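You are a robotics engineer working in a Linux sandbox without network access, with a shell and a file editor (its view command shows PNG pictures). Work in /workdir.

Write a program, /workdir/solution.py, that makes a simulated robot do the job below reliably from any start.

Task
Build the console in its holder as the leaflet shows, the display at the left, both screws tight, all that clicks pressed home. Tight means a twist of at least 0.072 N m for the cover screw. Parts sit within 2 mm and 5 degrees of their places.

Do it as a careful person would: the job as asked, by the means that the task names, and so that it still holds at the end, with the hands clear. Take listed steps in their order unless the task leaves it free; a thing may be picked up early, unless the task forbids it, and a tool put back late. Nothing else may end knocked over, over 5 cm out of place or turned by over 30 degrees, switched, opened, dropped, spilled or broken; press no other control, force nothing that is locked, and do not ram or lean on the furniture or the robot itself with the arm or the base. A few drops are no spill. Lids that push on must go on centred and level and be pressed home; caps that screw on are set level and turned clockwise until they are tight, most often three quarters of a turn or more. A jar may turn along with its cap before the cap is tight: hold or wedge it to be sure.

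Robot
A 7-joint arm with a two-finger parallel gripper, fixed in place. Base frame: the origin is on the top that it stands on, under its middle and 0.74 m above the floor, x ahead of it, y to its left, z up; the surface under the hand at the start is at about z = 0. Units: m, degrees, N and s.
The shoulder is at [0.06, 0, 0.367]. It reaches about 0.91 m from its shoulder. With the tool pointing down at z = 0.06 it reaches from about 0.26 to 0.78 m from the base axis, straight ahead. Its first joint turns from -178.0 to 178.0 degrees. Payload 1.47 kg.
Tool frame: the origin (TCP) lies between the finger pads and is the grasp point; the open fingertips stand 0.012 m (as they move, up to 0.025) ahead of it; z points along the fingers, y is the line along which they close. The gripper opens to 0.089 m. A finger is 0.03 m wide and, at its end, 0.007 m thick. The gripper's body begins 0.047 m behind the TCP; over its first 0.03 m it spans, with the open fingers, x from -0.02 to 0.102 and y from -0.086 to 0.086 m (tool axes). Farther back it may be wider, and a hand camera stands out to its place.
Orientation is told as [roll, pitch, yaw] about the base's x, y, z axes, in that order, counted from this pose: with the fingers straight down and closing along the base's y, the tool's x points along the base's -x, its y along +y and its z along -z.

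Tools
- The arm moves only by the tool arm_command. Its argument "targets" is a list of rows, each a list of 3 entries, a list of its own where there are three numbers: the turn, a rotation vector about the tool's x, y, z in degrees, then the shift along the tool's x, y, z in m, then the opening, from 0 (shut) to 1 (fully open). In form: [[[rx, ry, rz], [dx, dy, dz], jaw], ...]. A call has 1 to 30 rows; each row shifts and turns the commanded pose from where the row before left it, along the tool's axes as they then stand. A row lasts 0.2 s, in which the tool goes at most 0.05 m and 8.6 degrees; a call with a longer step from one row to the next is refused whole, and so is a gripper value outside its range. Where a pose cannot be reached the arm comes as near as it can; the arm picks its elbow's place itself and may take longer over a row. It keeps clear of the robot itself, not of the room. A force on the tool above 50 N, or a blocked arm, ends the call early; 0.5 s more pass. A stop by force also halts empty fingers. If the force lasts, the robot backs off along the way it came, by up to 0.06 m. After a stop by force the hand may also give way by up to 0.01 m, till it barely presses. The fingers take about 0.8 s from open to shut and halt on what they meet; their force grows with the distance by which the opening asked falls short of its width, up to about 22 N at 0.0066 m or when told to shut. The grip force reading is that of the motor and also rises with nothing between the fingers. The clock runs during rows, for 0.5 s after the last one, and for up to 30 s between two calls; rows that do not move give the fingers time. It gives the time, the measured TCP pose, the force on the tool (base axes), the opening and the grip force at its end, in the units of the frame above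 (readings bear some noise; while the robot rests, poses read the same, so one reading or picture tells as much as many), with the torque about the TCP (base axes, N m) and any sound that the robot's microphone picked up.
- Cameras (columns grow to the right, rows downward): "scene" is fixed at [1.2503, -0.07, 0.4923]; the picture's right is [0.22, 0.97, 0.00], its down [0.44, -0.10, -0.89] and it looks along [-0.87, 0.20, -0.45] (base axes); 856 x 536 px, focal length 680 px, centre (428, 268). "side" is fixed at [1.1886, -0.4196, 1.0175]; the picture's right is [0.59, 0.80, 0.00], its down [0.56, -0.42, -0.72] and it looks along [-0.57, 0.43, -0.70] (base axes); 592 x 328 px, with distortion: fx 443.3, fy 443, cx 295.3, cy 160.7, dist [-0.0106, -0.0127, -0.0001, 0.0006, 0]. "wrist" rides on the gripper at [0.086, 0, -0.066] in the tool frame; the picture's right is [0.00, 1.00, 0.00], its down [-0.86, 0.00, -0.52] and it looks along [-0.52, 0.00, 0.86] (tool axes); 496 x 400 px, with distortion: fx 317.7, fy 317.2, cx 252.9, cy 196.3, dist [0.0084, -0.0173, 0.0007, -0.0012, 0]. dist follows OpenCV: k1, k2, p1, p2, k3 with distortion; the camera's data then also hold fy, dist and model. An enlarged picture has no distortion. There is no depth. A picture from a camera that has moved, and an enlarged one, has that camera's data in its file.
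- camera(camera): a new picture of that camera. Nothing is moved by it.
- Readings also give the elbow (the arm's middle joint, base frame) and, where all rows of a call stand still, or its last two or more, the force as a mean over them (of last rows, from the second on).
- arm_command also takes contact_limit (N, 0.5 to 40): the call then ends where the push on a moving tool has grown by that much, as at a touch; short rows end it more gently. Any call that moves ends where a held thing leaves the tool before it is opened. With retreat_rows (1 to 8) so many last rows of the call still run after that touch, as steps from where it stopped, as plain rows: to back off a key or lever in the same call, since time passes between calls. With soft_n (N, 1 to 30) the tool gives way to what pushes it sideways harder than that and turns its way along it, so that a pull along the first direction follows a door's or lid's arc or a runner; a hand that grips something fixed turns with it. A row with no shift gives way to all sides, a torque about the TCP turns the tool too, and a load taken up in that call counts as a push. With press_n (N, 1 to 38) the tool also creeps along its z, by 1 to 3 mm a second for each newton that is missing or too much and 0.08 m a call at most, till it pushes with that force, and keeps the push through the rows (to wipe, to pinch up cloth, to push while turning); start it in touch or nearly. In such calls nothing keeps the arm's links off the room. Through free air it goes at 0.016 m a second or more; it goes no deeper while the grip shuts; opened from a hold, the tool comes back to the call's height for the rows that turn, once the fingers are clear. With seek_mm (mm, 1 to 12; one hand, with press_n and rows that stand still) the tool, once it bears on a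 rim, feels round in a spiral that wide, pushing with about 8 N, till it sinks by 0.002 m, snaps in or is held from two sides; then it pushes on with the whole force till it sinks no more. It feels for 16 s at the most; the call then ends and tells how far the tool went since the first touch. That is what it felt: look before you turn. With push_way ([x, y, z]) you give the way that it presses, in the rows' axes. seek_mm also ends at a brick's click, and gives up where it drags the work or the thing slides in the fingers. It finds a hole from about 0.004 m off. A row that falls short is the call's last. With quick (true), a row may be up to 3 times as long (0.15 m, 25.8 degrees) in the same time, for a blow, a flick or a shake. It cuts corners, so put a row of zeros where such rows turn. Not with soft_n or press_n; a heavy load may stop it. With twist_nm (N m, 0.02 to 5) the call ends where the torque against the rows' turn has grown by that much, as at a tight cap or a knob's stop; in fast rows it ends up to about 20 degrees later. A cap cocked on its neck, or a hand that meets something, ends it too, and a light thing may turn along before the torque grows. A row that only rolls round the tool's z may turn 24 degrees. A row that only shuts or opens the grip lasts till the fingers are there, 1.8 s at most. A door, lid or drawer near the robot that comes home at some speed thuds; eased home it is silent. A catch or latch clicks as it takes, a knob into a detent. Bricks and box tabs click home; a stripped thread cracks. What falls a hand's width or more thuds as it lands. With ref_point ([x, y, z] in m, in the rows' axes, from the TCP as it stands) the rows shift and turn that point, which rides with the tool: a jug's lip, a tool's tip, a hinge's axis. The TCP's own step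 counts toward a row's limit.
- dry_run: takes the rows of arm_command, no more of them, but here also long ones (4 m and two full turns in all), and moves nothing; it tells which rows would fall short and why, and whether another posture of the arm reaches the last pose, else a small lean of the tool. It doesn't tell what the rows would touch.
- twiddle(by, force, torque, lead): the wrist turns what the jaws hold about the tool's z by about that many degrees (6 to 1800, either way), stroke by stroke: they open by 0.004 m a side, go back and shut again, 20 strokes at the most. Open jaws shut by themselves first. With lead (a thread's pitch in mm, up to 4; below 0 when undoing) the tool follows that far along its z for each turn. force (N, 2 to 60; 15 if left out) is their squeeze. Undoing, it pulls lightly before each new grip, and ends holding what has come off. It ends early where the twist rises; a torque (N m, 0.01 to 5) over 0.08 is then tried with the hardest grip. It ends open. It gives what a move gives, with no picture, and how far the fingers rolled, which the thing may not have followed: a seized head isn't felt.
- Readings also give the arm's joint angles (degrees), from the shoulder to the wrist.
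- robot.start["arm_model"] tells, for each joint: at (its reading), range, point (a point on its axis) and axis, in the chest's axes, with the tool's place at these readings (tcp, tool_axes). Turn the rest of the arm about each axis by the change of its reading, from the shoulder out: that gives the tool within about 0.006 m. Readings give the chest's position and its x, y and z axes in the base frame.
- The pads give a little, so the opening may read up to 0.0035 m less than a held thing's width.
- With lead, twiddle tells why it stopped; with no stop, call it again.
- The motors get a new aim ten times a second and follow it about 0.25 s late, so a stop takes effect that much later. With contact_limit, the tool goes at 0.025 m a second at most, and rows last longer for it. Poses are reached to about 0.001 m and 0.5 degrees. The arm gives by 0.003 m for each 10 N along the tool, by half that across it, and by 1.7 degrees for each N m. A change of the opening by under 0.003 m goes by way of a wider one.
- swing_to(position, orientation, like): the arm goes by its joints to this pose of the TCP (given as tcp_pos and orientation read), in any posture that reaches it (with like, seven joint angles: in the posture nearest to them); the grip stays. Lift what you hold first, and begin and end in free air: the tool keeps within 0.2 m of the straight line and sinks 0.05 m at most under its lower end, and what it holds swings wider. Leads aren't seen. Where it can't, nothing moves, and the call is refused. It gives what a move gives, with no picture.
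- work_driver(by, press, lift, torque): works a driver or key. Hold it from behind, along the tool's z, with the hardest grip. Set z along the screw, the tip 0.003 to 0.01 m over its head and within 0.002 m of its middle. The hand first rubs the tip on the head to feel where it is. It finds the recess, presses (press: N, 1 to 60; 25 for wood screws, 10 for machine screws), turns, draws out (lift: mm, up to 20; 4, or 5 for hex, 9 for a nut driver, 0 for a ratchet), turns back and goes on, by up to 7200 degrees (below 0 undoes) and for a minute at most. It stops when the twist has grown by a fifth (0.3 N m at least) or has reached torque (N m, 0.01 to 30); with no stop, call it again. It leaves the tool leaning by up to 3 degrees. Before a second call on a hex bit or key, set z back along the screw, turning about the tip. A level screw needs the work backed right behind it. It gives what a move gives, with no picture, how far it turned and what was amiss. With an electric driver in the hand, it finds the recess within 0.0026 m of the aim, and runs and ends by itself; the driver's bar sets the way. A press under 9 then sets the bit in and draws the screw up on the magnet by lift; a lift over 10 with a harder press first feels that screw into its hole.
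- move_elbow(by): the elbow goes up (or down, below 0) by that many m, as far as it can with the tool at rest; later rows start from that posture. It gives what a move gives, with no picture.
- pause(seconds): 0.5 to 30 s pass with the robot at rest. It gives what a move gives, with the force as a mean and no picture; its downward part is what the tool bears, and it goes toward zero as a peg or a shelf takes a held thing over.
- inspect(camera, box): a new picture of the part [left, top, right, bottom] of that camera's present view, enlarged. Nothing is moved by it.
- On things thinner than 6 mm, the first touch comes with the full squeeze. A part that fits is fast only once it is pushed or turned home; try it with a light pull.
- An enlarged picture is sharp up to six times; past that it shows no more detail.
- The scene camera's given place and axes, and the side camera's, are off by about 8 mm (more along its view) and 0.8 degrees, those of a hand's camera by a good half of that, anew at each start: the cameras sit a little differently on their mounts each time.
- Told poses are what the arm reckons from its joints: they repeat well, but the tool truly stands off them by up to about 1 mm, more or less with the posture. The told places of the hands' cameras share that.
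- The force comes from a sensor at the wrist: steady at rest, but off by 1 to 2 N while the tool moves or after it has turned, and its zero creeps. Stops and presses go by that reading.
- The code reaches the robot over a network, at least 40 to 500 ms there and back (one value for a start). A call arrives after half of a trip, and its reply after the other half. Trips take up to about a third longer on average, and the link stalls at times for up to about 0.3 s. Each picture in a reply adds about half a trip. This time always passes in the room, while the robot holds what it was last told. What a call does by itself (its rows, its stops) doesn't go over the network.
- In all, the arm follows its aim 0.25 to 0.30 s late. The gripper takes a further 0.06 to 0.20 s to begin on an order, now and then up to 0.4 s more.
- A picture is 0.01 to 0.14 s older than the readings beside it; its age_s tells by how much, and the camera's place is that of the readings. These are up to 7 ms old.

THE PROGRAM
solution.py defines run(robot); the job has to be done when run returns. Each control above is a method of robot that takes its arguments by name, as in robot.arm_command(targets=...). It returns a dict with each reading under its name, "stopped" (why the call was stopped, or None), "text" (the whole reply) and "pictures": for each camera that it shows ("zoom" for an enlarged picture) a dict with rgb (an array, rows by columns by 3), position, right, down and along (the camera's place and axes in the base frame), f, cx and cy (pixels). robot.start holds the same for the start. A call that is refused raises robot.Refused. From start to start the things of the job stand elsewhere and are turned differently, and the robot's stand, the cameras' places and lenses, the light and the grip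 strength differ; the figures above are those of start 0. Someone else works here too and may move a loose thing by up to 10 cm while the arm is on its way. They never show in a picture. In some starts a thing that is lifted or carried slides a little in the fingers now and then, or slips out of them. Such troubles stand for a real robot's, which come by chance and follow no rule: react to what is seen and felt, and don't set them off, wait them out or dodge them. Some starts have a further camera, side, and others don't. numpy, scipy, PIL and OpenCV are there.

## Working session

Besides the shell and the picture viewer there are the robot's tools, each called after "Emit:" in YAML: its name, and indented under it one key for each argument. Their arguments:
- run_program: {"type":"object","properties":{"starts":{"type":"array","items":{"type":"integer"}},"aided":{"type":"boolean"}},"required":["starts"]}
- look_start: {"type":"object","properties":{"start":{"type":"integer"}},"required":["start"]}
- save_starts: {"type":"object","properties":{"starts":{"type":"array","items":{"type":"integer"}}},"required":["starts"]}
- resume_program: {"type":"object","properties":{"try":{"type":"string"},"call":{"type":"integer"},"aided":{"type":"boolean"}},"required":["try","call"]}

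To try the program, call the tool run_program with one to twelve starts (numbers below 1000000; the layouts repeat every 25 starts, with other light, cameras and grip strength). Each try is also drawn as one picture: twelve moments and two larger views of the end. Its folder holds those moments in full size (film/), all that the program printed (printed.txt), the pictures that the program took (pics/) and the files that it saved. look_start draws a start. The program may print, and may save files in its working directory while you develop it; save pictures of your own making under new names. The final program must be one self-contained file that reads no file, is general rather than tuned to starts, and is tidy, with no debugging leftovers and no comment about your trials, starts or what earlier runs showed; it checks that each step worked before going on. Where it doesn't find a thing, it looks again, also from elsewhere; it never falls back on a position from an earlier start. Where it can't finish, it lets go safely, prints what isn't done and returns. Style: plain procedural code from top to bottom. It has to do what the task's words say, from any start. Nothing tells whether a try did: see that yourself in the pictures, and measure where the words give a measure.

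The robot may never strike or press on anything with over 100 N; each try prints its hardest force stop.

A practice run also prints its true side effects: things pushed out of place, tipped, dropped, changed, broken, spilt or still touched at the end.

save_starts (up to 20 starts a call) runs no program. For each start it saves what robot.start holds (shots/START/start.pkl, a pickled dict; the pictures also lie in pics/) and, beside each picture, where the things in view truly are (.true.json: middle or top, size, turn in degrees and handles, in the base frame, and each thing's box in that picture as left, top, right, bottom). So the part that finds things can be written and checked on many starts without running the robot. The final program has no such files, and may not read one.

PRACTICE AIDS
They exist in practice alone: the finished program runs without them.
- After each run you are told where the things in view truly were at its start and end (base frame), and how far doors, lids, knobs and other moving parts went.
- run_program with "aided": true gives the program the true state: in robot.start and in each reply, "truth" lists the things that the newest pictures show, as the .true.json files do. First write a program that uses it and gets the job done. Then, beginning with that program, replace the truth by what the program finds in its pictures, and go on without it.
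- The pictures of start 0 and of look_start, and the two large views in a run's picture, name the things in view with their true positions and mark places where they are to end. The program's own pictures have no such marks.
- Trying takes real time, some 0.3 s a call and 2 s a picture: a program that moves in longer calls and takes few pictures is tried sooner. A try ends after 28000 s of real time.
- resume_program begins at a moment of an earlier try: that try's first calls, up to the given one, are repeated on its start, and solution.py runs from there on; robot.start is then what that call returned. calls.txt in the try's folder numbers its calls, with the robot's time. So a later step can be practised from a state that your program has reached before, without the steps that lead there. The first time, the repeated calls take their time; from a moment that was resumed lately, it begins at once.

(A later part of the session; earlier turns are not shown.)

```bash
cd /workdir; cat src/g_find.py
```

```text
# ---------------------------------------------------------------- finding the things

TABLE_TINT = np.array([0.88, 1.0, 0.87], np.float32)
FITS = 0.55
DOUBLES = {"safety tag": "red button", "red button": "safety tag", "display board": "key board", "key board": "display board",
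           "cover": "shell", "shell": "cover"}

# Where the camera looks from: bearing from the holder's, distance from the shoulder, height, and the hand's lean.
OVERVIEWS = [(0, 530, 580, 33), (33, 530, 580, 24), (-33, 530, 580, 24)]
FURTHER_VIEWS = [(-30, 430, 340, 5), (25, 430, 340, 5), (60, 440, 480, 15), (25, 680, 480, 42), (-20, 680, 480, 42),
                 (-60, 440, 480, 15), (0, 560, 400, 12)]


def bearing_of(pose):
    return np.degrees(np.arctan2(pose[1, 3] - SHOULDER[1], pose[0, 3] - SHOULDER[0]))


def roll_of(tool):
    """How far the hand is rolled from having its camera on the side away from the robot."""
    return abs(wrap(yaw_of(tool) - bearing_of(tool)))


def vantage(bearing, distance, height, lean):
    """The tool's pose that puts the camera there; with a lean of 31 degrees it looks straight down."""
    return upright(*SHOULDER[:2], height, bearing) @ upright(distance, 0, 0, 180) @ DOWN @ turn(y=lean) @ shift(-86, 0, 66)


def panorama(rig):
    """The hand camera's whole view, pieced together from nine enlarged pictures."""
    whole = look(rig)
    size, zoom = np.array(whole["rgb"].shape[1::-1]), 2.75
    rough = cv2.resize(whole["light"], None, fx=zoom, fy=zoom, interpolation=cv2.INTER_LINEAR)
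    view = dict(whole, f=whole["f"] * zoom, centre=(whole["centre"] + 0.5) * zoom - 0.5)
    total, weights = 1e-4 * rough, np.full_like(rough, 1e-4)
    for corner in [(u, v) for u in (0, 0.32, 0.64) for v in (0, 0.32, 0.64)]:
        flat = (np.add(corner, [[0], [0.36]]) * size - whole["centre"]) / whole["f"]
        tile = look(rig, apply(whole["pose"], 100 * np.c_[flat, [1, 1]]))
        scale = view["f"] / tile["f"]
        onto = np.c_[np.diag(scale), view["centre"] - scale * tile["centre"]]
        rows, columns = (np.clip(np.minimum(np.arange(n), np.arange(n)[::-1]) - 2, 0, 40) for n in tile["rgb"].shape[:2])
        weight = cv2.warpAffine(np.outer(rows, columns).astype(np.float32), onto, rough.shape[1::-1])[..., None]
        light = cv2.warpAffine(tile["light"], onto, rough.shape[1::-1], flags=cv2.INTER_CUBIC)
        gain = cv2.blur(rough * weight + 1, (151, 151)) / cv2.blur(light * weight + 1, (151, 151))
        total, weights = total + weight * light * gain, weights + weight
    light = np.clip(total / weights, 0, 255)
    return dict(view, light=light, rgb=light.astype(np.uint8))


def blue_frame(view):
    """The pose of the blue patch that has the size of the holder's rim, or None."""
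    red, green, blue = cv2.split(view["light"] + 8)
    blueness = blue / (0.7 * red + 0.3 * green)
    pose, least = None, 50.0
    for level in np.median(blueness) * np.array([1.2, 1.35, 1.5, 1.75]):
        mask = (blueness > level).astype(np.uint8)
        for contour in cv2.findContours(cv2.morphologyEx(mask, cv2.MORPH_CLOSE, np.ones((3, 3))), cv2.RETR_EXTERNAL,
                                        cv2.CHAIN_APPROX_SIMPLE)[0]:
            points = on_level(view, contour[:, 0], HOLDER_FLOOR + 3)
            middle, sides, angle = cv2.minAreaRect(points[:, :2].astype(np.float32))
            misfit = abs(max(sides) - 283) + abs(min(sides) - 66)
            if misfit < least and length(middle) < 900:
                pose, least = upright(*middle, HOLDER_FLOOR, angle + 90 * (sides[1] > sides[0])), misfit
    return pose


def find_leaflet(holder, views):
    """The leaflet's pose and how well it fits. It stands beside the holder, facing it."""
    fits = []
    for view in views:
        for side in (holder, holder @ turn(z=180)):
            poses = [side @ upright(0, 270, -HOLDER_FLOOR, yaw) for yaw in np.arange(-7.5, 8, 1.5)]
            pose = search(LEAFLET, poses, [view], (260, 70, 0), side, grain=4.0)[0]
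            pose = search(LEAFLET, [pose @ turn(z=yaw) for yaw in np.arange(-1, 1.1, 0.5)], [view], (8, 8, 0), grain=1.0)[0]
            fits.append(refine(LEAFLET, pose, views, (5, 5, 1, 0.5, 0.1, 2), reach=3))
    return max(fits, key=lambda fit: fit[1])


def colour_maps(rig, view):
    """How much each pixel looks like each kind of thing, with the light judged by the table's colour."""
    around = apply(rig["holder"], [(x, y, -HOLDER_FLOOR) for x in range(-400, 401, 8) for y in range(-160, 221, 8)])
    around = around[inside(view, pixels(view, around)) & ~hidden(around, view["pose"][:3, 3], view["hiders"])]
    smooth = cv2.GaussianBlur(view["light"], (0, 0), 1.2) + 3
    if len(around) > 600:
        colours = sample(smooth, pixels(view, around))
        greenness = colours[:, 1] / colours.sum(1)
        rig["table colour"] = np.median(colours[greenness > np.percentile(greenness, 35)], 0)
    red, green, blue = cv2.split(smooth * (TABLE_TINT / rig["table colour"]))
    greenness = 2 * green / (red + blue) - 1
    tone = np.log(smooth + 20)
    tone -= cv2.GaussianBlur(tone, (0, 0), 3)
    edges = np.sqrt(sum(cv2.Sobel(tone, -1, u, 1 - u, scale=0.125) ** 2 for u in (0, 1)).sum(2))
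    edges = cv2.GaussianBlur(edges, (0, 0), 1)
    plain = (greenness > 0.08) & (greenness < 0.25) & (np.abs(red - blue) < 0.15 * green) & (green > 0.3)
    edges /= np.percentile(edges, 30)
    maps = {"red": (red > 1.6 * green) & (red > 1.6 * blue), "yellow": (green > 1.5 * blue) & (red > 1.5 * blue),
            "green": (green > 1.35 * red) & (green > 1.15 * blue), "blue": (blue > 1.4 * red) & (blue > 1.15 * green),
            "grey": (greenness < 0.075) & (np.abs(red - blue) < 0.25 * green), "dark": (greenness < 0.11) & (green < 0.6),
            "handle": (greenness < 0.075) & (red > 0.95 * blue), "orange": (red > 1.25 * green) & (green > 1.15 * blue),
            "table": plain & (edges < 2.5),
            "busy": np.clip(edges / 5 - 0.5, 0, 1), "hazy": np.clip((0.15 - greenness) / 0.1, -0.5, 1) + 0.5 * (edges > 2.5)}
    return {colour: likeness.astype(np.float16) for colour, likeness in maps.items()}


def fill_outline(mask, view, points, value):
    cv2.fillConvexPoly(mask, cv2.convexHull(np.round(pixels(view, points)).astype(np.int32)), value)


def open_table(rig, view):
    """A mask of where the view shows the table's top, less the fixtures. Widens what is known of the table's outline."""
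    rows, columns = view["rgb"].shape[:2]
    grid = np.stack(np.meshgrid(np.arange(2, columns, 4), np.arange(2, rows, 4)), -1)
    points = on_level(view, grid, 0.5).reshape(-1, 3)
    fixtures = [(STAND, np.eye(4)), *rig["fixtures"].values()]
    shown = ~hidden(points, view["pose"][:3, 3], view["hiders"] + fixtures) & (length(points[:, :2] - SHOULDER[:2]) < 950)
    shown = shown.reshape(grid.shape[:2]).astype(np.uint8)
    bare = cv2.blur(sample(np.float32(view["colours"]["table"]), grid) * shown, (9, 9)) > 0.9
    count, labels, stats, _ = cv2.connectedComponentsWithStats(bare.astype(np.uint8))
    bare = cv2.dilate((bare & (stats[labels, cv2.CC_STAT_AREA] > 400)).astype(np.uint8), np.ones((9, 9)))
    known = np.r_[rig["table"], points[bare.ravel() > 0, :2]]
    rig["table"] = cv2.convexHull(known.astype(np.float32))[:, 0]
    return cv2.resize(cv2.erode(shown, np.ones((3, 3))), (columns, rows), interpolation=cv2.INTER_NEAREST)


def likely_places(view, likeness, size):
    """Poses at which a patch of this size stands out from its surroundings, each with its score."""
    cell = max(1.0, size[1] / 13)
    rows, columns = likeness.shape
    span = np.clip(on_level(view, [(0, 0), (columns, 0), (0, rows), (columns, rows)], 0)[:, :2], -900, 1000)
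    grid = np.stack(np.meshgrid(*[np.arange(low, high, cell) for low, high in zip(span.min(0), span.max(0))]), -1)
    uv = pixels(view, np.dstack([grid, np.full(grid.shape[:2], 0.6 * size[2])]))
    plan = sample(cv2.GaussianBlur(likeness, (0, 0), cell / 2), uv) * inside(view, uv)
    steps = np.arange(-int((size[0] / 2 + 20) / cell), int((size[0] / 2 + 20) / cell) + 1) * cell
    yaws, scores = np.arange(0, 180, 180 if size[0] == size[1] else 5 if size[0] > 150 else 10), []
    for yaw in np.radians(yaws):
        local = (steps + 1j * steps[:, None]) * np.exp(-1j * yaw)
        beyond = np.maximum(np.abs(local.real) - size[0] / 2, np.abs(local.imag) - size[1] / 2)
        patch, ring = beyond < -0.06 * size[1], (beyond > 5) & (beyond < 12)
        scores.append(cv2.filter2D(plan, -1, (patch / patch.sum() - ring / ring.sum()).astype(np.float32)))
    score, best, places = np.max(scores, 0), np.argmax(scores, 0), []
    while len(places) < 5 and score.max() > 0.15:
        peak = np.unravel_index(score.argmax(), score.shape)
        places.append((score[peak], upright(*grid[peak], 0, yaws[best[peak]])))
        taken = cv2.boxPoints(((float(peak[1]), float(peak[0])), (1.2 * np.array(size[:2]) + 16) / cell, float(yaws[best[peak]])))
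        cv2.fillConvexPoly(score, np.round(taken).astype(np.int32), 0)
    return places


def shown_share(view, name, pose):
    """The share of a part's top that the view takes in."""
    long, wide, high = PARTS[name]["size"]
    top = apply(pose, [(x, y, high) for x in np.linspace(-long / 2, long / 2, 9) for y in (-wide / 2, 0, wide / 2)])
    return np.mean(inside(view, pixels(view, top)) & ~hidden(top, view["pose"][:3, 3], view["hiders"]))


def swivels(name, swivel, grain):
    """Turns of a part by up to that much either way, in steps that move its ends by about the grain."""
    step = np.degrees(2.6 * grain / PARTS[name]["size"][0])
    count = int(swivel / step) if PARTS[name]["period"] else 0
    return [turn(z=index * step) for index in range(-count, count + 1)]


def either_way(name, pose):
    return [pose, pose @ turn(z=180)] if PARTS[name]["period"] == 360 else [pose]


def match(name, guesses, view, span, swivel):
    """Fits a part that stands near one of the guesses; gives its pose and the share of its outline that is met."""
    shape, size, period = (PARTS[name][key] for key in ("shape", "size", "period"))
    fits, grain = [], max(0.5, size[0] / 200)
    for guess in guesses:
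        pose = search(shape, [guess @ spin for spin in swivels(name, swivel, grain)], [view], (*span, 0), guess, grain=grain)[0]
        fits.append(refine(shape, pose, [view], (3, 3, 0.01, 0.01, 0.01, 3 if period else 0.01), reach=2.4 * grain))
    return max(fits, key=lambda fit: fit[1])


def unaccounted(rig, view):
    """A mask of where the view shows the table and none of the known things."""
    mask = np.zeros_like(view["open"])
    rim = np.concatenate([np.linspace(a, b, 20) for a, b in zip(rig["table"], np.roll(rig["table"], 1, 0))])
    fill_outline(mask, view, np.c_[rim, 0 * rim[:, 0]], 1)
    for name, pose in rig["poses"].items():
        fill_outline(mask, view, corners(PARTS[name]["size"], pose, 2.5), 0)
    return mask * view["open"]


def credit(rig, view, name, pose, share):
    """How far a fit can be believed: less if it is cut off or was looked for there in vain, not if its double fits better."""
    if name in DOUBLES and share > FITS:
        if match(DOUBLES[name], either_way(name, pose), view, (10, 6), 90 if name == "red button" else 2)[1] > share:
            return 0.0
    misses = sum(other == PARTS[name]["size"] and length((pose - place)[:2, 3]) < 8 for other, place in rig["misses"])
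    return share * min(1, shown_share(view, name, pose) / (0.7 if name == "driver" else 0.9)) * 0.85 ** misses


def sightings(rig, views, name):
    """Fits of a part at the places where the views show something like it."""
    size, places, fits = PARTS[name]["size"], [], []
    for view in views:
        likeness = np.float32(view["colours"][PARTS[name]["colour"]]) * unaccounted(rig, view)
        places += [(*place, view) for place in likely_places(view, likeness, (100, 30, 28) if name == "driver" else size)]
    for _, guess, view in sorted(places, key=lambda place: -place[0])[:5 if size[0] > 100 else 8]:
        if name == "driver":
            fits += [(view, *match(name, [handle @ shift(53)], view, (22, 16), 12)) for handle in either_way(name, guess)]
        else:
            swivel = 90 if size[0] < 30 else 3 + 800 / size[0]
            fits.append((view, *match(name, either_way(name, guess), view, 5 + np.array(size[:2]) / 7, swivel)))
    for x in (-17, 17) if name in SCREWS and "screw block" in rig["poses"] else ():
        hole = rig["poses"]["screw block"] @ shift(x, 0, 8)
        for view in views if all(length((pose - hole)[:2, 3]) > 6 for pose in rig["poses"].values()) else ():
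            if sample(np.float32(view["colours"]["blue"]), pixels(view, apply(hole, circle(0, 0, 17, 3)[0][1]))).mean() < 0.35:
                fits.append((view, *match(name, [hole], view, (2.5, 2.5), 0)))
    return [(pose, credit(rig, view, name, pose, share)) for view, pose, share in fits
            if gaps_to([(HOLDER_BULK, rig["holder"])], part_points(name), [pose]).min() > -2]


def forms_of(rig, name):
    """The ways in which a part may lie: one that has been lost from sight may have toppled."""
    return [name, "toppled " + name] if name in rig["last seen"] and "toppled " + name in PARTS else [name]


def known_form(rig, name):
    return next((form for form in forms_of(rig, name) if form in rig["poses"]), None)


def spot_parts(rig, views):
    """Enters the parts that these views show on the table and whose places are not known."""
    for view in views:
        view["colours"] = colour_maps(rig, view)
        view["open"] = open_table(rig, view)
    for name in THINGS:
        if not known_form(rig, name):
            fits = [(form, *fit) for form in forms_of(rig, name) for fit in sightings(rig, views, form)]
            form, pose, share = max(fits, key=lambda fit: fit[2], default=(name, None, 0.0))
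            if share > FITS:
                rig["poses"][form] = pose


def shapes_near(rig, name, pose):
    """What may hide some of a part that has this pose."""
    return [(HOLDER, rig["holder"])] + [
        (PARTS[other]["shape"], place) for other, place in rig["poses"].items()
        if other != name and length((place - pose)[:2, 3]) < (PARTS[name]["size"][0] + PARTS[other]["size"][0]) / 2 + 20]


def landing_places(rig, view, name, last):
    """Where a fallen part may lie: under where it was last seen, and on patches of its colour near there."""
    colour, size = PARTS[name]["colour"], PARTS[name]["size"]
    likeness, radius = np.float32(view["colours"][colour]), max(170, 90 + last[2, 3])
    for other, pose in rig["poses"].items():
        if PARTS[other]["colour"] == colour:
            fill_outline(likeness, view, corners(PARTS[other]["size"], pose), 0)
    patches = [pose for _, pose in likely_places(view, likeness, size) if length((pose - last)[:2, 3]) < radius][:2]
    return [upright(*last[:2, 3], 0, yaw_of(last))] + [pose for patch in patches for pose in either_way(name, patch)]


def fallen_guesses(rig, views, name, last):
    """The likeliest poses of a part that may lie askew on top of other things."""
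    shape, long = PARTS[name]["shape"], PARTS[name]["size"][0]
    grain, span, fits = np.clip(long / 50, 0.9, 2.3), 8 + long / 10, []
    rolls = range(-30, 31, 15) if name in THINGS else [0]
    for place in landing_places(rig, views[0], name, last):
        for tilt in [turn(roll, pitch * min(15, 1000 / long)) for roll in rolls for pitch in range(-2, 3)]:
            poses = [place @ spin @ shift(z=20) @ tilt for spin in swivels(name, 90 if long < 30 else 7 + 800 / long, grain)]
            fits.append(search(shape, poses, views, (span, span, 8), np.diag([1, 1, 3]), grain=grain))
    return [pose for pose, _ in sorted(fits, key=lambda fit: -fit[1])[:20]]


def driver_guesses(views):
    """Poses of the driver that put the two ends of its handle where both views show orange patches."""
    rays, poses = [], []
    for view in views:
        stats, middles = cv2.connectedComponentsWithStats(np.uint8(view["colours"]["orange"]))[2:]
        middles = middles[1:][stats[1:, cv2.CC_STAT_AREA] > 250]
        rays.append([on_level(view, uv, np.arange(5.0, 80.0)[:, None]) for uv in middles])
    ends = [(first + second)[length(first - second).argmin()] / 2 for first in rays[0] for second in rays[1]
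            if length(first - second).min() < 6]
    for nose, way in [(nose, nose - butt) for nose in ends for butt in ends if abs(length(nose - butt) - 81) < 10]:
        pose = upright(*nose, np.degrees(np.arctan2(way[1], way[0]))) @ turn(y=-np.degrees(np.arcsin(way[2] / length(way))))
        for pitch in range(-10, 3, 3):
            tries = [pose @ spin @ turn(y=pitch) @ shift(15, 0, -12) for spin in swivels("driver", 4, 1)]
            poses.append(search(PARTS["driver"]["shape"], tries, views, (5, 5, 3), np.diag([1, 1, 3]), grain=0.8)[0])
    return poses


def rests_on_things(rig, name, pose):
    """Whether a part at this pose is off the table's top or by the holder, and touches what is known without sinking in."""
    shape, size = PARTS[name]["shape"], PARTS[name]["size"]
    points = np.concatenate([item[1] for item in shape if item[0] == "edge"])
    things = [(TABLE, np.eye(4)), (HOLDER_BULK[:1], shift(z=-2) @ rig["holder"])] + [
        ([item for item in other if item[0] == "solid"], place) for other, place in shapes_near(rig, name, pose)]
    gaps = gaps_to(things, points, [pose])
    return (corners(size, pose)[::2, 2].max() > 2.5 or gaps[1] < 8) and -2 - size[0] / 100 < gaps.min() < 2 + size[0] / 20


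def fit_fallen(rig, views, name, last):
    """Fits a part that may lie askew on top of other things to two views; gives its pose and how far it can be believed."""
    shape, size, period = (PARTS[name][key] for key in ("shape", "size", "period"))
    if name == "driver":
        guesses, spread, bonus = driver_guesses(views), (3, 3, 4, 0.01, 8, 3), 0.12
    else:
        guesses, spread, bonus = fallen_guesses(rig, views, name, last), (3, 3, 4, 8, 8, 3 if period else 0.01), 0.0
    fits = []
    for pose in guesses:
        shaded = [dict(view, hiders=view["hiders"] + shapes_near(rig, name, pose)) for view in views]
        for reach in (2 if name == "driver" else np.clip(size[0] / 20, 2.2, 5.5), 1.2):
            pose, share = refine(shape, pose, shaded, spread, reach=reach)
        fits.append((pose, credit(rig, shaded[0], name, pose, (share + bonus) * rests_on_things(rig, name, pose))))
    return max(fits, key=lambda fit: fit[1], default=(last, 0.0))


def view_from(rig, bearing, distance, height, lean):
    """A list with the panorama from that vantage; empty if the arm cannot get there."""
    if not travel(rig, vantage(bearing, distance, height, lean)):
        return []
    if rig["opening"] < WIDE_OPEN:
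        set_fingers(rig, WIDE_OPEN)
    if not rig["finger sights"]:
        calibrate_mount(rig)
    return [panorama(rig)]


def holder_bearing(rig):
    glimpses = [blue_frame(make_view(picture)) for picture in rig["robot"].start["pictures"].values()]
    for bearing in [bearing_of(pose) for pose in glimpses if pose is not None] + [0, 35, -35]:
        if abs(bearing) < 90 and travel(rig, vantage(bearing, *OVERVIEWS[0][1:])):
            pose = blue_frame(look(rig))
            if pose is not None:
                return bearing_of(pose)
    raise RuntimeError("the holder was not found")


def measure_holder(rig, sights):
    """Looks closely at both ends of the holder, which also settles how the camera sits on the hand."""
    ends = set()
    for x, roll, back in ((-130, 0, 0), (130, 0, 50), (130, 70, 0), (-130, 70, 40)):
        end = rig["holder"] @ shift(x)
        if travel(rig, min((end @ upright(0, 0, 78, yaw) @ DOWN @ shift(-back) for yaw in (roll, roll + 180)), key=roll_of)):
            view = look(rig, corners((30, 63, 6), end, 5))
            pose = search(HOLDER, [rig["holder"]], [view], (5, 5, 4), end, grain=0.4)[0]
            pose, share = refine(HOLDER, pose, [view], (2, 2, 2, 0.5, 0.5, 0.5), end)
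            if share > 0.6:
                sights.append((view, HOLDER, pose))
                ends.add(x)
    if len(ends) < 2:
        raise RuntimeError("the holder could not be measured")
    rig["holder"] = polish_mount(rig, sights + 3 * rig["finger sights"], rig["holder"])


def survey(rig):
    """Finds the holder, the leaflet that tells its left from its right, and the parts."""
    move(rig, [shift(z=70) @ rig["aim"]], settle=0)
    bearing = holder_bearing(rig)
    views = [view for aside, *rest in OVERVIEWS for view in view_from(rig, bearing + aside, *rest)]
    views = [dict(view, pose=view["tool"] @ rig["mount"]) for view in views]
    fits = [(*refine(HOLDER, pose, [view], (5, 5, 0.5, 0.01, 0.01, 2), reach=2.5), view)
            for view, pose in zip(views, map(blue_frame, views)) if pose is not None]
    if not fits or not rig["finger sights"]:
        raise RuntimeError("the hand camera gave no clear picture of the holder and the fingers")
    holder, _, overview = max(fits, key=lambda fit: fit[1])
    leaflet, share = find_leaflet(holder, views)
    if share < 0.45:
        raise RuntimeError("the leaflet was not found")
    rig["holder"] = holder if holder[:3, 0] @ leaflet[:3, 0] > 0 else holder @ turn(z=180)
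    rig["fixtures"] = {"holder": (HOLDER_BULK, holder), "leaflet": (LEAFLET_BULK, leaflet), "wall": (WALL, leaflet)}
    measure_holder(rig, [(overview, HOLDER, rig["holder"])])
    spot_parts(rig, [dict(view, pose=view["tool"] @ rig["mount"]) for view in views])
    for aside, *rest in FURTHER_VIEWS:
        if len(rig["poses"]) < len(THINGS):
            spot_parts(rig, view_from(rig, bearing + aside, *rest))
    screws = {name: rig["poses"][name] for name in SCREWS if name in rig["poses"]}
    rig["poses"].update(zip(screws, sorted(screws.values(), key=lambda pose: length(pose[:2, 3] - SHOULDER[:2]))))


def look_near(rig, name, last, short):
    """Looks from two sides round a place where a part may have fallen, for it on the table or on top of other things.

    The camera aims so far short of that place.
    """
    distance, bearing = length(last[:2, 3] - SHOULDER[:2]) - short, bearing_of(last)
    eye = np.clip(distance + 40, 440, 680)
    lean, aside = 31 + np.degrees(np.arctan2(distance - eye, 480)), np.copysign(np.degrees(140 / eye), bearing)
    views = view_from(rig, bearing, eye, 400, lean) + view_from(rig, bearing - aside, eye, 400, lean)
    spot_parts(rig, views)
    form, fits = known_form(rig, name), [(None, None, FITS + 0.15)]
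    if form:
        pose = rig["poses"].pop(form)
        share = refine(PARTS[form]["shape"], pose, views, (3, 3, 1, 0.01, 0.01, 1), reach=1.2)[1]
        fits = [(form, pose, share + 0.06)] if share > FITS - 0.03 else fits
    if len(views) == 2 and fits[0][2] < 0.8:
        fits += [(form, *fit_fallen(rig, views, form, last)) for form in forms_of(rig, name)]
    form, pose, _ = max(fits, key=lambda fit: fit[2])
    if form:
        rig["poses"][form] = pose


def locate(rig, name):
    """Looks for a part whose place is not known: where it was last seen, all over the table, at the holder, and all
    that once more. Gives the form in which it lies.
    """
    for short in (0, 90):
        if name in rig["last seen"] and not known_form(rig, name):
            look_near(rig, name, rig["last seen"][name], short)
        for aside, *rest in OVERVIEWS + FURTHER_VIEWS:
            if not known_form(rig, name):
                spot_parts(rig, view_from(rig, bearing_of(rig["holder"]) + aside, *rest))
        if not known_form(rig, name):
            look_near(rig, name, rig["holder"], short)
        if known_form(rig, name):
            return known_form(rig, name)
        rig["misses"].clear()
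    raise RuntimeError(f"the {name} was not found")
```

```bash
cd /workdir; cat src/e_arm.py src/f_route.py; grep -h "find_leaflet.*->" runs/0[45]*/trace.txt | awk '{print $NF}' | tr -d ')' | sort -n | head -5
```

```text
# ---------------------------------------------------------------- the arm and its camera
# "rig" is a dict with all that the program knows: the robot, its commanded pose ("aim"), its
# measured pose ("tool"), the camera's mount, and where the things lie.

DOWN = turn(y=180)
WIDE_OPEN = 88.9
SHOULDER = np.array([60.0, 0.0, 367.0])
JOINT_STIFFNESS = 1000 * np.array([1500, 1500, 1000, 1000, 1000, 800, 800])
JOINT_ROOM = np.array([25, 8, 25, 5, 25, 10, 25])
WRIST_GIVE = 0.3


def note(rig, reply):
    """Takes in a reply: the tool's pose, the opening, and whether a catch was last heard to snap in or to pop out."""
    tool = shift(*1000 * np.array(reply["tcp_pos"]))
    tool[:3, :3] = Rotation.from_euler("xyz", reply["orientation"], degrees=True).as_matrix()
    rig.update(reply=reply, tool=tool @ DOWN, width=1000 * reply["width"])
    sounds = " ".join(line for line in reply["text"].splitlines() if line.startswith("heard"))
    if "snap" in sounds or "pop" in sounds:
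        rig["snapped"] = sounds.rfind("snap") > sounds.rfind("pop")
    return reply


def between(start, goals, step=45.0, angle=8.0):
    """The poses, a row apart, on straight lines through the goals."""
    poses = []
    for goal in goals:
        way = to_six(inverse(start) @ goal)
        count = int(max(length(way[:3]) / step, length(way[3:]) / angle)) + 1
        poses += [start @ from_six(way * (index + 1) / count) for index in range(count)]
        start = goal
    return poses


def rows_through(start, poses, opening):
    ways = [to_six(inverse(first) @ second) for first, second in zip([start] + poses, poses)]
    return [[way[3:].tolist(), (way[:3] / 1000).tolist(), float(np.clip(opening / WIDE_OPEN, 0, 1))] for way in ways]


def move(rig, goals, step=45.0, settle=2, **options):
    """Moves through the goals; gives the reason if the robot stopped on the way."""
    poses = between(rig["aim"], goals, step) + [goals[-1]] * settle
    for first in range(0, len(poses), 30):
        batch = poses[first:first + 30]
        reply = note(rig, rig["robot"].arm_command(targets=rows_through(rig["aim"], batch, rig["opening"]), **options))
        rig["aim"] = rig["tool"] if reply["stopped"] else batch[-1]
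        if reply["stopped"]:
            return reply["stopped"]
    return None


def set_fingers(rig, opening):
    rig["opening"] = opening
    move(rig, [rig["aim"]], settle=1)


def swing(rig, goal, like=None):
    """Goes to a pose by the joints, which also ties the commanded pose to it anew."""
    orientation = Rotation.from_matrix((goal @ DOWN)[:3, :3]).as_euler("xyz", degrees=True)
    like = rig["reply"]["joint angles"] if like is None else like
    reply = note(rig, rig["robot"].swing_to(position=(goal[:3, 3] / 1000).tolist(), orientation=orientation.tolist(),
                                            like=[float(angle) for angle in like]))
    rig["aim"] = rig["tool"] if reply["stopped"] else goal
    return reply["stopped"]


def arm_at(rig, angles):
    """A point on each joint's axis, the axes, and the tool's pose, at these joint angles."""
    model, link, points, axes = rig["model"], shift(z=SHOULDER[2]), [], []
    for point, axis, angle in zip(1000 * np.array(model["point"]), np.array(model["axis"]), angles - np.array(model["at"])):
        points.append(apply(link, point))
        axes.append(link[:3, :3] @ axis)
        step = turn(*axis * angle)
        step[:3, 3] = point - step[:3, :3] @ point
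        link = link @ step
    tool = shift(*1000 * np.array(model["tcp"]))
    tool[:3, :3] = np.transpose(model["tool_axes"])
    return np.array(points), np.array(axes), link @ tool


def posture(rig, goal, seed):
    """Joint angles near the seed that put the tool at the goal with the elbow up, or None."""
    angles, (low, high) = np.array(seed, float), np.transpose(rig["model"]["range"])
    for index in range(22):
        points, axes, tool = arm_at(rig, angles)
        error = np.r_[(goal - tool)[:3, 3] / 300, cv2.Rodrigues(goal[:3, :3] @ tool[:3, :3].T)[0][:, 0]]
        rates = np.c_[np.cross(axes, tool[:3, 3] - points) / 300, axes].T
        wish = (np.clip(angles, low + JOINT_ROOM, high - JOINT_ROOM) - angles - angles * [0, 0, 0.6, 0, 0.1, 0, 0]) * (index < 16)
        change = wish + rates.T @ np.linalg.solve(rates @ rates.T + 1e-4 * np.eye(6), np.degrees(error) - rates @ wish)
        angles += change * min(1, 30 / np.abs(change).max(initial=1e-9))
    return angles if length(error) < 0.003 and np.all((angles > low + 4) & (angles < high - 4)) else None


def postures(rig, goal):
    """The different postures that put the tool at the goal, the easiest first."""
    wrist = apply(goal, (0, 0, -247)) - SHOULDER
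    bearing, found = np.degrees(np.arctan2(wrist[1], wrist[0])), []
    for forearm, bend in ((0, 30), (70, 40), (-70, 40), (0, -30), (140, -60), (-140, -60)):
        seed = np.array([bearing, length(wrist[:2]) / 10 - 10, 0, 190 - length(wrist[:2]) / 7, forearm, bend, 0])
        seed[6] = yaw_of(inverse(arm_at(rig, seed)[2]) @ goal)
        angles = posture(rig, goal, seed)
        if angles is not None and strain(angles) < 2.2 + tilt_of(goal @ DOWN) / 14 and all(np.abs(angles - other).max() > 20 for other in found):
            found.append(angles)
        if found and strain(found[-1]) < 0.8:
            break
    return sorted(found, key=strain)


def strain(angles):
    return (angles[2] / 60) ** 2 + (angles[4] / 120) ** 2 + (min(0, angles[5]) / 40) ** 2 + (angles[6] / 150) ** 4


def give(rig):
    """How far the arm yields to each newton that pushes the tool upward: a shift and a turn, in base axes."""
    points, axes, tool = arm_at(rig, rig["reply"]["joint angles"])
    levers = np.cross(axes, tool[:3, 3] - points)
    return levers[:, 2] / JOINT_STIFFNESS @ np.c_[levers, np.degrees(axes)] + [0, 0, WRIST_GIVE, 0, 0, 0]


def bearing_down(rig, pose, load):
    """The pose to ask for so that the yielding arm stands at this one while it pushes down with the load."""
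    lead = -give(rig) * (load - np.array([2, 2, 0, 2, 2, 2]))
    return shift(*pose[:3, 3]) @ from_six(lead) @ shift(*-pose[:3, 3]) @ pose


def force(rig):
    return np.array(rig["reply"].get("mean force") or rig["reply"]["force"])


def touch(rig, goal, limit=3.0, step=3.0):
    """Goes on to the goal slowly, and stops where the tool meets something."""
    way = (goal - rig["aim"])[:3, 3] / length((goal - rig["aim"])[:3, 3])
    move(rig, [goal], step=step, settle=0, contact_limit=limit)
    rig["aim"] = shift(*way * (way @ (rig["aim"] - goal)[:3, 3])) @ goal


def push(rig, goal, wanted):
    """Goes down toward the goal till the tool meets something, and pushes on till it bears the wanted force.

    The arm yields outward as well as upward, so each step leans against that. The load is taken off
    again at the end. Gives the height that was reached.
    """
    tare, spot, asked, rig["snapped"] = force(rig), goal.copy(), 0.0, False
    for _ in range(24):
        if asked == 0:
            touch(rig, shift(z=goal[2, 3] - spot[2, 3]) @ spot)
        load, spot[2, 3] = force(rig) - tare, rig["tool"][2, 3]
        if load[2] > wanted - 1 or spot[2, 3] < goal[2, 3] + 0.6 or length(spot[:2, 3] - goal[:2, 3]) > 2.5:
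            break
        spot[:2, 3] += 0.25 * load[:2]
        asked = min(asked, 1.5 * load[2] + 2) + min(4, wanted - load[2])
        if move(rig, [bearing_down(rig, spot, asked)], settle=1):
            break
        asked *= force(rig)[2] - tare[2] > 0.8
    spot[2, 3] = rig["tool"][2, 3]
    move(rig, [spot], step=4.0, settle=1)
    return spot[2, 3]


def corners(size, pose, margin=0.0):
    long, wide, high = np.array(size) / [2, 2, 1] + margin
    return apply(pose, [(x, y, z) for x in (-long, long) for y in (-wide, wide) for z in (-margin, high)])


def look(rig, points=None):
    """A view from the hand camera, enlarged round the points if some are given."""
    camera = dict(rig["wrist"], pose=rig["tool"] @ rig["mount"])
    if points is None:
        picture = rig["robot"].camera(camera="wrist")["pictures"]["wrist"]
    else:
        limit = np.array(camera["rgb"].shape[1::-1])
        uv = np.clip(pixels(camera, points), 0, limit)
        half = limit * np.clip(((uv.max(0) - uv.min(0)) / limit).max(), 1 / 5, 1) / 2
        middle = np.clip((uv.max(0) + uv.min(0)) / 2, half, limit - half)
        box = [int(round(value)) for value in (*(middle - half), *(middle + half))]
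        picture = rig["robot"].inspect(camera="wrist", box=box)["pictures"]["zoom"]
    return dict(make_view(picture), pose=camera["pose"], tool=rig["tool"],
                hiders=[(finger_solids(rig["width"]), rig["tool"]), (STAND[:1], np.eye(4))])


def calibrate_mount(rig):
    """Finds how the hand camera sits on the hand, from the outline of the open fingers."""
    shape, tool = open_fingers_shape(), rig["tool"]
    views = [dict(look(rig, corners((44, 22, 28), tool @ shift(0, y, -10))), hiders=[]) for y in (-51, 51)]
    camera, best = views[0]["pose"], (tool, 0.0)
    for view in views:
        for depth in range(-27, 28, 3):
            pose = search(shape, [shift(*camera[:3, 2] * depth) @ tool], [view], (16, 16, 0), camera)[0]
            for reach in (1.5, 0.8):
                pose, share = refine(shape, pose, views, (9, 9, 9, 0.7, 0.7, 0.7), camera, reach, expected=tool)
            best = max(best, (pose, share), key=lambda fit: fit[1])
    if best[1] > 0.75:
        rig["mount"] = inverse(best[0]) @ camera
        rig["finger sights"] = [(view, shape, best[0]) for view in views]


def polish_mount(rig, sights, holder):
    """Fits the camera's mount and the holder's pose together, to sights of the holder and of the fingers.

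    A sight is a view, a shape, and the pose at which that view alone shows the shape. Gives the holder's pose.
    """
    marks = []
    for view, shape, pose in sights:
        points, ways = outline(shape, pose, view)
        normals, gaps, weights, _ = edge_gaps(view, pose, points, ways, 0.2)
        marks.append((view, shape is HOLDER, points, pixels(view, apply(pose, points)) + gaps[:, None] * normals, normals, weights))
    for _ in range(4):
        matrix, pull = np.diag([1.0] * 9 + [1e8, 1e8, 1.0]), np.zeros(12)
        for view, of_holder, points, uv, normals, weights in marks:
            view, pose = dict(view, pose=view["tool"] @ rig["mount"]), holder if of_holder else view["tool"]
            rates = np.c_[-gap_rates(view, pose, points, normals, view["pose"]),
                          gap_rates(view, pose, points, normals, holder) * of_holder]
            matrix += rates.T @ (rates * weights[:, None])
            pull += rates.T @ (np.sum((uv - pixels(view, apply(pose, points))) * normals, 1) * weights)
        change = np.linalg.solve(matrix, pull)
        rig["mount"], holder = rig["mount"] @ from_six(change[:6]), holder @ from_six(change[6:])
    return holder


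# ---------------------------------------------------------------- getting about

TABLE = [("solid", np.array([[0.0, 0.0, 1.0]]), np.zeros(1))]
CRUISING_HEIGHT = 70.0
STAND_OFF = 45.0
LEAST_LIFT = 9.0
JOINT_STEP = np.array([2, 2, 3, 3, 5, 5, 8])


def box_points(low, high, gap):
    """Points all over the faces of a box."""
    axes = [np.linspace(a, b, int(abs(b - a) / gap) + 2) for a, b in zip(low, high)]
    points = np.stack(np.meshgrid(*axes), -1).reshape(-1, 3)
    return points[np.any((points == low) | (points == high), 1)]


HAND_BODY = np.concatenate([box_points(*box) for box in (
    ((-22, -55, -90), (36, 55, -45), 12), ((76, -15, -106), (115, 15, -64), 10), ((-57, -20, -125), (-30, 20, -82), 11),
    ((-40, -53, -180), (75, 53, -110), 27), ((-45, -45, -300), (45, 45, -210), 31))])


def hand_points(opening):
    tip, half = tip_reach(opening), opening / 2
    finger = np.concatenate([box_points((-13, half, tip - 1), (13, half + 7, tip), 5),
                             box_points((-16, half, tip - 40), (16, half + 7, tip - 3), 8),
                             box_points((-9, half + 12, tip - 30), (9, half + 13, tip - 10), 10),
                             box_points((-16, half + 13, -50), (20, half + 46, tip - 48), 13)])
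    return np.concatenate([finger, finger * [1, -1, 1], HAND_BODY])


def part_points(name):
    long, wide, high = PARTS[name]["size"]
    return box_points((-long / 2, -wide / 2, 0), (long / 2, wide / 2, high), 12)


def moving_points(rig):
    """Points on the hand and on the part that it holds, in the tool's frame."""
    hand = hand_points(rig["width"])
    return np.r_[hand, apply(rig["held"], part_points(rig["holding"]))] if rig["holding"] else hand


def bulk(name):
    long, wide, high = PARTS[name]["size"]
    if name in ("cover", "shell", "display board", "key board"):
        return [item for item in PARTS[name]["shape"] if item[0] == "solid"]
    return solid_round(0, 0, 0, high, long / 2) if long == wide else solid_box(0, 0, 0, high, long, wide)


def obstacles(rig, *skipped):
    parts = [(bulk(name), pose) for name, pose in rig["poses"].items() if name not in skipped]
    return [(TABLE, np.eye(4)), (STAND, np.eye(4))] + list(rig["fixtures"].values()) + parts


def gaps_to(things, points, poses):
    """The least gap to each of the things, as the points are taken to each of the poses."""
    points, least = np.concatenate([apply(pose, points) for pose in poses]).astype(np.float32).T, []
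    for shape, pose in things:
        solids = [(normals.astype(np.float32), limits.astype(np.float32)) for _, normals, limits in placed(shape, pose)]
        least.append(min((normals @ points - limits[:, None]).max(0).min() for normals, limits in solids))
    return np.array(least)


def in_reach(pose, slack=0.0):
    """Whether the arm can put its wrist where this pose needs it, neither folded up nor stretched out."""
    shoulder = apply(inverse(pose), SHOULDER)
    return 150 + slack < np.hypot(length(shoulder[:2]) - 76, shoulder[2] + 247) < 642 - slack


def arm_is_clear(rig, angles):
    joints = arm_at(rig, angles)[0]
    links = np.concatenate([np.linspace(joints[a], joints[b], 8) for a, b in ((2, 3), (3, 4), (4, 6))])
    return gaps_to([(TABLE, np.eye(4)), *rig["fixtures"].values()], links, [np.eye(4)]).min() > 60


def clear_postures(rig, goal):
    return [angles for angles in postures(rig, goal) if arm_is_clear(rig, angles)] if in_reach(goal) else []


def way_up(pose, points, things, height=CRUISING_HEIGHT):
    """Poses from this one up to the cruising height, if need be drawing away from what overhangs it."""
    rise = shift(z=max(0.0, height - apply(pose, points)[:, 2].min()))
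    outward = pose[:2, 3] - SHOULDER[:2]
    outward = outward / length(outward) * (1 if length(outward) < 450 else -1)
    margins = np.minimum(5.0, gaps_to(things, points, [pose]) - 1)
    for distance in (0, 40, 80, 130, 180):
        away = shift(*distance * outward)
        for first in (40, LEAST_LIFT) if distance else (0,):
            lift = shift(z=min(first, rise[2, 3]))
            way = [pose] + [lift @ pose, lift @ away @ pose] * (first > 0) + [rise @ away @ pose]
            poses = between(pose, way[1:], 12.0)
            if all(map(in_reach, poses)) and gaps_to(things, points, way[-1:]).min() > 14:
                if np.all(gaps_to(things, points, poses) > margins):
                    return way
    return None


def follow(rig, angles, way):
    """The postures by which the arm goes along a way, from this one at its start; empty if it cannot."""
    trail = [angles]
    for pose in between(way[0], way[1:]):
        trail.append(posture(rig, pose, trail[-1]))
        if trail[-1] is None:
            return []
    return trail


def swing_is_clear(rig, first, last, points, things):
    steps = np.linspace(first, last, int(np.abs((last - first) / JOINT_STEP).max()) + 2)
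    return gaps_to(things, points, [arm_at(rig, angles)[2] for angles in steps[1:]]).min() > 12


def swings_to(rig, last, points, things):
    """Postures by way of which the arm gets to the last one clear of all things, or None."""
    stops = [np.array(rig["reply"]["joint angles"], float), last]
    if swing_is_clear(rig, *stops, points, things):
        return [last]
    for angles in stops[:2]:
        pose = arm_at(rig, angles)[2]
        arm = pose[:2, 3] - SHOULDER[:2]
        for lift, inward in ((50, 0), (60, 0.5), (120, 0), (120, 1), (220, 1), (300, 1)):
            stops.append(posture(rig, shift(*inward * arm * (430 / length(arm) - 1), lift) @ pose, angles))
    stops = np.array([angles * [ahead, 1, 1, 1, 1, 1, 1] for ahead in (1, 0) for angles in stops if angles is not None])
    costs = 10 + length((stops - stops[:, None]) / JOINT_STEP)
    while True:
        before, route = shortest_path(costs, indices=0, return_predecessors=True)[1], [1]
        while route[0] > 0:
            route.insert(0, before[route[0]])
        if route[0] < 0:
            return None
        blocked = [(a, b) for a, b in zip(route, route[1:]) if not swing_is_clear(rig, stops[a], stops[b], points, things)]
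        if not blocked:
            return list(stops[route[1:]])
        costs[tuple(np.transpose(blocked))] = np.inf


def rise(rig, height=CRUISING_HEIGHT):
    """Takes the hand up till it and what it holds are that high."""
    points, things, lifted = moving_points(rig), obstacles(rig, rig["holding"]), shift(z=LEAST_LIFT) @ rig["aim"]
    backing = [rig["aim"], lifted, lifted @ shift(z=-STAND_OFF)]
    way = way_up(rig["aim"], points, things, height) or backing + (way_up(backing[-1], points, things, height) or [])
    if length((way[-1] - way[0])[:3, 3]) > 8:
        move(rig, way[1:], step=30.0, settle=0)


def cross_to(rig, goal, stops):
    """Swings the arm through these postures, the last of which is the goal's; tells whether it got there."""
    for angles in stops:
        first = np.array(rig["reply"]["joint angles"])
        stages = np.linspace(first, angles, int(np.abs(angles - first)[:6].max() / 70) + 2)
        for start, end in zip(stages, stages[1:]):
            pose = goal if np.allclose(end, stops[-1]) else arm_at(rig, end)[2]
            try:
                stopped = swing(rig, pose, end)
            except rig["robot"].Refused:
                stopped = move(rig, [arm_at(rig, part)[2] for part in np.linspace(start, end, 13)[1:-1]] + [pose], settle=1)
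            if stopped or np.abs(end - rig["reply"]["joint angles"]).max() > 30:
                return False
    return True


def travel(rig, goal, onward=None):
    """Takes the hand and what it holds to a pose: up, across by the joints, and down. Tells whether it got there.

    The arm arrives in a posture from which it can go on to the onward pose.
    """
    points, things = moving_points(rig), obstacles(rig, rig["holding"])
    onward = goal if onward is None else onward
    finals = clear_postures(rig, onward)
    finals.sort(key=lambda angles: strain(angles) + length(angles - rig["reply"]["joint angles"]) / (60 if rig["holding"] else 400))
    for height in (CRUISING_HEIGHT, 150.0, 230.0):
        way = way_up(goal, points, things, height)
        for final in finals if way else ():
            rise(rig, height)
            if rig["holding"] and not still_held(rig):
                return False
            trail = follow(rig, final, [onward] + way)
            stops = trail and swings_to(rig, trail[-1], points, things)
            if stops and cross_to(rig, way[-1], stops):
                return not move(rig, way[-2::-1], step=30.0, settle=1) and length((rig["tool"] - goal)[:3, 3]) < 4
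            if rig["holding"] and not still_held(rig):
                return False
    return False


0.605
0.65
0.655
0.655
0.675
```

```bash
cd /workdir; sed -n 1,120p src/c_parts.py
```

```text
# ---------------------------------------------------------------- the parts and the hand

def frame_walls(low, high, long, wide, thick):
    items = []
    for side in (-1, 1):
        items += solid_box(side * (long - thick) / 2, 0, low, high, thick, wide)
        items += solid_box(0, side * (wide - thick) / 2, low, high, long, thick)
    return items


def holder_shape():
    items = rectangle(0, 0, 0, 270.9, 52.9) + rectangle(0, 0, 3.7, 270.9, 52.9) + rectangle(0, 0, 5.8, 274.9, 56.9)
    items += rectangle(0, 0, 0, 280.9, 62.9) + rectangle(0, 0, 5.8, 280.9, 62.9)
    return items + frame_walls(0, 3.7, 280.9, 62.9, 5) + frame_walls(0, 5.8, 280.9, 62.9, 3)


def shell_shape():
    items = rectangle(0, 0, 0, 270, 52) + rectangle(0, 0, 11.7, 270, 52) + rectangle(0, 0, 13.2, 264, 46)
    items += solid_box(0, 0, 0, 3, 270, 52) + frame_walls(0, 11.7, 270, 52, 3) + frame_walls(0, 13.2, 267, 49, 1.5)
    for x in (-124, 124):
        items += block(x, 0, 3, 25.5, 12, 24, 1) + circle(x, 0, 25.5, 3.1, 20)
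    for x in (-108, -28, -11, 82):
        items += rectangle(x, 0, 6, 7.8, 38, 1) + post(x, 13, 6, 11, 2) + circle(x, 13, 13, 1.1, 12)
    return items + circle(102, 0, 8, 8.6, 48) + circle(102, 0, 8, 7.35, 48)


def board_shape(long, *holes):
    items = rectangle(0, 0, 1.6, long, 40) + rectangle(0, 0, 0, long, 40) + solid_box(0, 0, 0, 1.6, long, 40)
    return items + sum((circle(x, 13, 1.6, 2.55, 20) for x in holes), [])


def key_board_shape():
    items = board_shape(104, -47, 46) + block(32, 0, 1.6, 13, 13.9, 13.9) + post(32, 0, 13, 31.7, 3, 12)
    for x in (-36, -15, 6):
        items += block(x, 0, 1.6, 7.9, 11.8, 11.8) + post(x, 0, 7.9, 12.5, 2.55, 5) + circle(x, 0, 7.9, 2.55, 16)
    return items + circle(32, 0, 33.2, 1.8, 12)


def cover_shape():
    items = block(0, 0, 0, 20, 276.6, 58.6) + rectangle(-68, 0, 20, 66, 27.8) + circle(68, 0, 20, 4.5, 24)
    for x in (0, 21, 42):
        items += circle(x, 0, 20, 7.85)
    items += circle(-124, 0, 20, 3.1, 24) + circle(124, 0, 20, 3.1, 24) + solid_round(101, 0, 20, 25, 11.95)
    return items + circle(101, 0, 20, 11.95, 48) + circle(101, 0, 25, 11.95, 48) + circle(101, 0, 25, 10.25, 48)


def turned_shape(radius, shoulder, *rings):
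    """A round part: a cylinder up to its shoulder, and further rings as (radius, height)."""
    items = post(0, 0, 0, shoulder, radius, 12) + circle(0, 0, 0, radius, 40) + circle(0, 0, shoulder, radius, 40)
    return items + sum((circle(0, 0, z, r, int(8 + 3 * r)) + solid_round(0, 0, 0, z, r) for r, z in rings), [])


def screw_shape():
    items = post(0, 0, 0.5, 13.3, 2.5, 12) + circle(0, 0, 0.5, 2.5, 20) + post(0, 0, 13.3, 16.5, 4.5, 3)
    return items + sum((circle(0, 0, z, r) for r, z in ((4.5, 13.3), (4.5, 16.5), (3.64, 17.5), (2.86, 17.5))), [])


def window_shape():
    return block(0, 0, 3.2, 9.9, 71.4, 33.6) + rectangle(0, 0, 0, 64.4, 26.6)


def leaflet_shape():
    """The leaflet's edges and ruling; its frame lies in the middle of its foot."""
    items = rectangle(0, 151, 0, 420, 302, 6)
    for y in (9, 94, 179, 264):
        items += line((-200, y, 0), (200, y, 0), 14)
    for x, low in ((-100, 9), (0, 94), (100, 94)):
        items += line((x, low, 0), (x, 264, 0), 14)
    return placed(items, shift(z=2) @ turn(x=60))


def driver_shape():
    """The screwdriver, standing on its tip."""
    items = post(0, 0, 5, 16, 3, 10) + post(0, 0, 16, 103.3, 3, 24) + circle(0, 0, 16, 3, 16)
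    for low, high, radius in ((109, 114, 13.2), (120, 127, 12.3), (148, 164, 15.9), (164, 196, 16.1)):
        items += post(0, 0, low, high, radius, (high - low) * 2 // 3)
    items += solid_round(0, 0, 104, 205, 11) + circle(0, 0, 103.3, 3, 12)
    return items + circle(0, 0, 127.9, 12.3, 48) + circle(0, 0, 189.5, 16.1, 48)


def tip_reach(opening):
    """How far the fingertips stand ahead of the TCP; the fingers swing on arcs."""
    return np.sqrt(55 ** 2 - (opening / 2 - 9) ** 2) - 29.2


def finger_solids(opening):
    tip, items = tip_reach(opening), []
    for side in (-1, 1):
        items += solid_box(0, side * (opening / 2 + 3.5), tip - 45, tip, 33, 7.6)
        items += solid_box(0, side * (opening / 2 + 10), tip - 45, tip - 10, 19, 7)
        items += solid_box(0, side * (opening / 2 + 26), -60, tip - 37, 46, 48)
    return items


def open_fingers_shape():
    items = []
    for side in (-1, 1):
        items += line((16, side * 51.19, 8), (16, side * 51.19, 0), 0.7)
        items += line((15.3, side * 47.2, 11.75), (15.3, side * 50.4, 11.75), 0.3)
        items += line((11, side * 44.45, 12.5), (-11, side * 44.45, 12.5), 1)
        items += line((-14.93, side * 44.45, 7), (-14.93, side * 44.45, -15), 1)
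        items += line((9, side * 57.39, -1), (9, side * 57.39, -18), 1)
    return items


STAND = (solid_box(-16, 43, 68, 100, 308, 346) + solid_round(0, 0, 0, 68, 113) + solid_round(60, 0, 100, 112, 64)
         + solid_round(60, 0, 100, 300, 50) + solid_round(60, 0, 280, 460, 95) + solid_round(-110, 160, 100, 1200, 45))
HOLDER = holder_shape()
HOLDER_FLOOR = 8.0
HOLDER_BULK = solid_box(0, 0, -HOLDER_FLOOR, 2, 308, 83) + solid_box(0, 0, 0, 6, 281, 63)
LEAFLET = leaflet_shape()
LEAFLET_BULK = placed(solid_box(0, 151, -40, 2, 420, 306), turn(x=60)) + solid_box(0, 97, 0, 6, 420, 194) + solid_box(
    0, 165, 0, 200, 420, 60)
WALL = [("solid", np.array([[0.0, -1.0, 0.0]]), np.array([-195.0]))]
DRIVER_TIP = shift(101, 0, 3.4) @ turn(y=-85.8)


def part(shape, size, colour, period, seat, *grips):
    """size: the box round it. period: the turn after which it is the same again (0: it is round).
```

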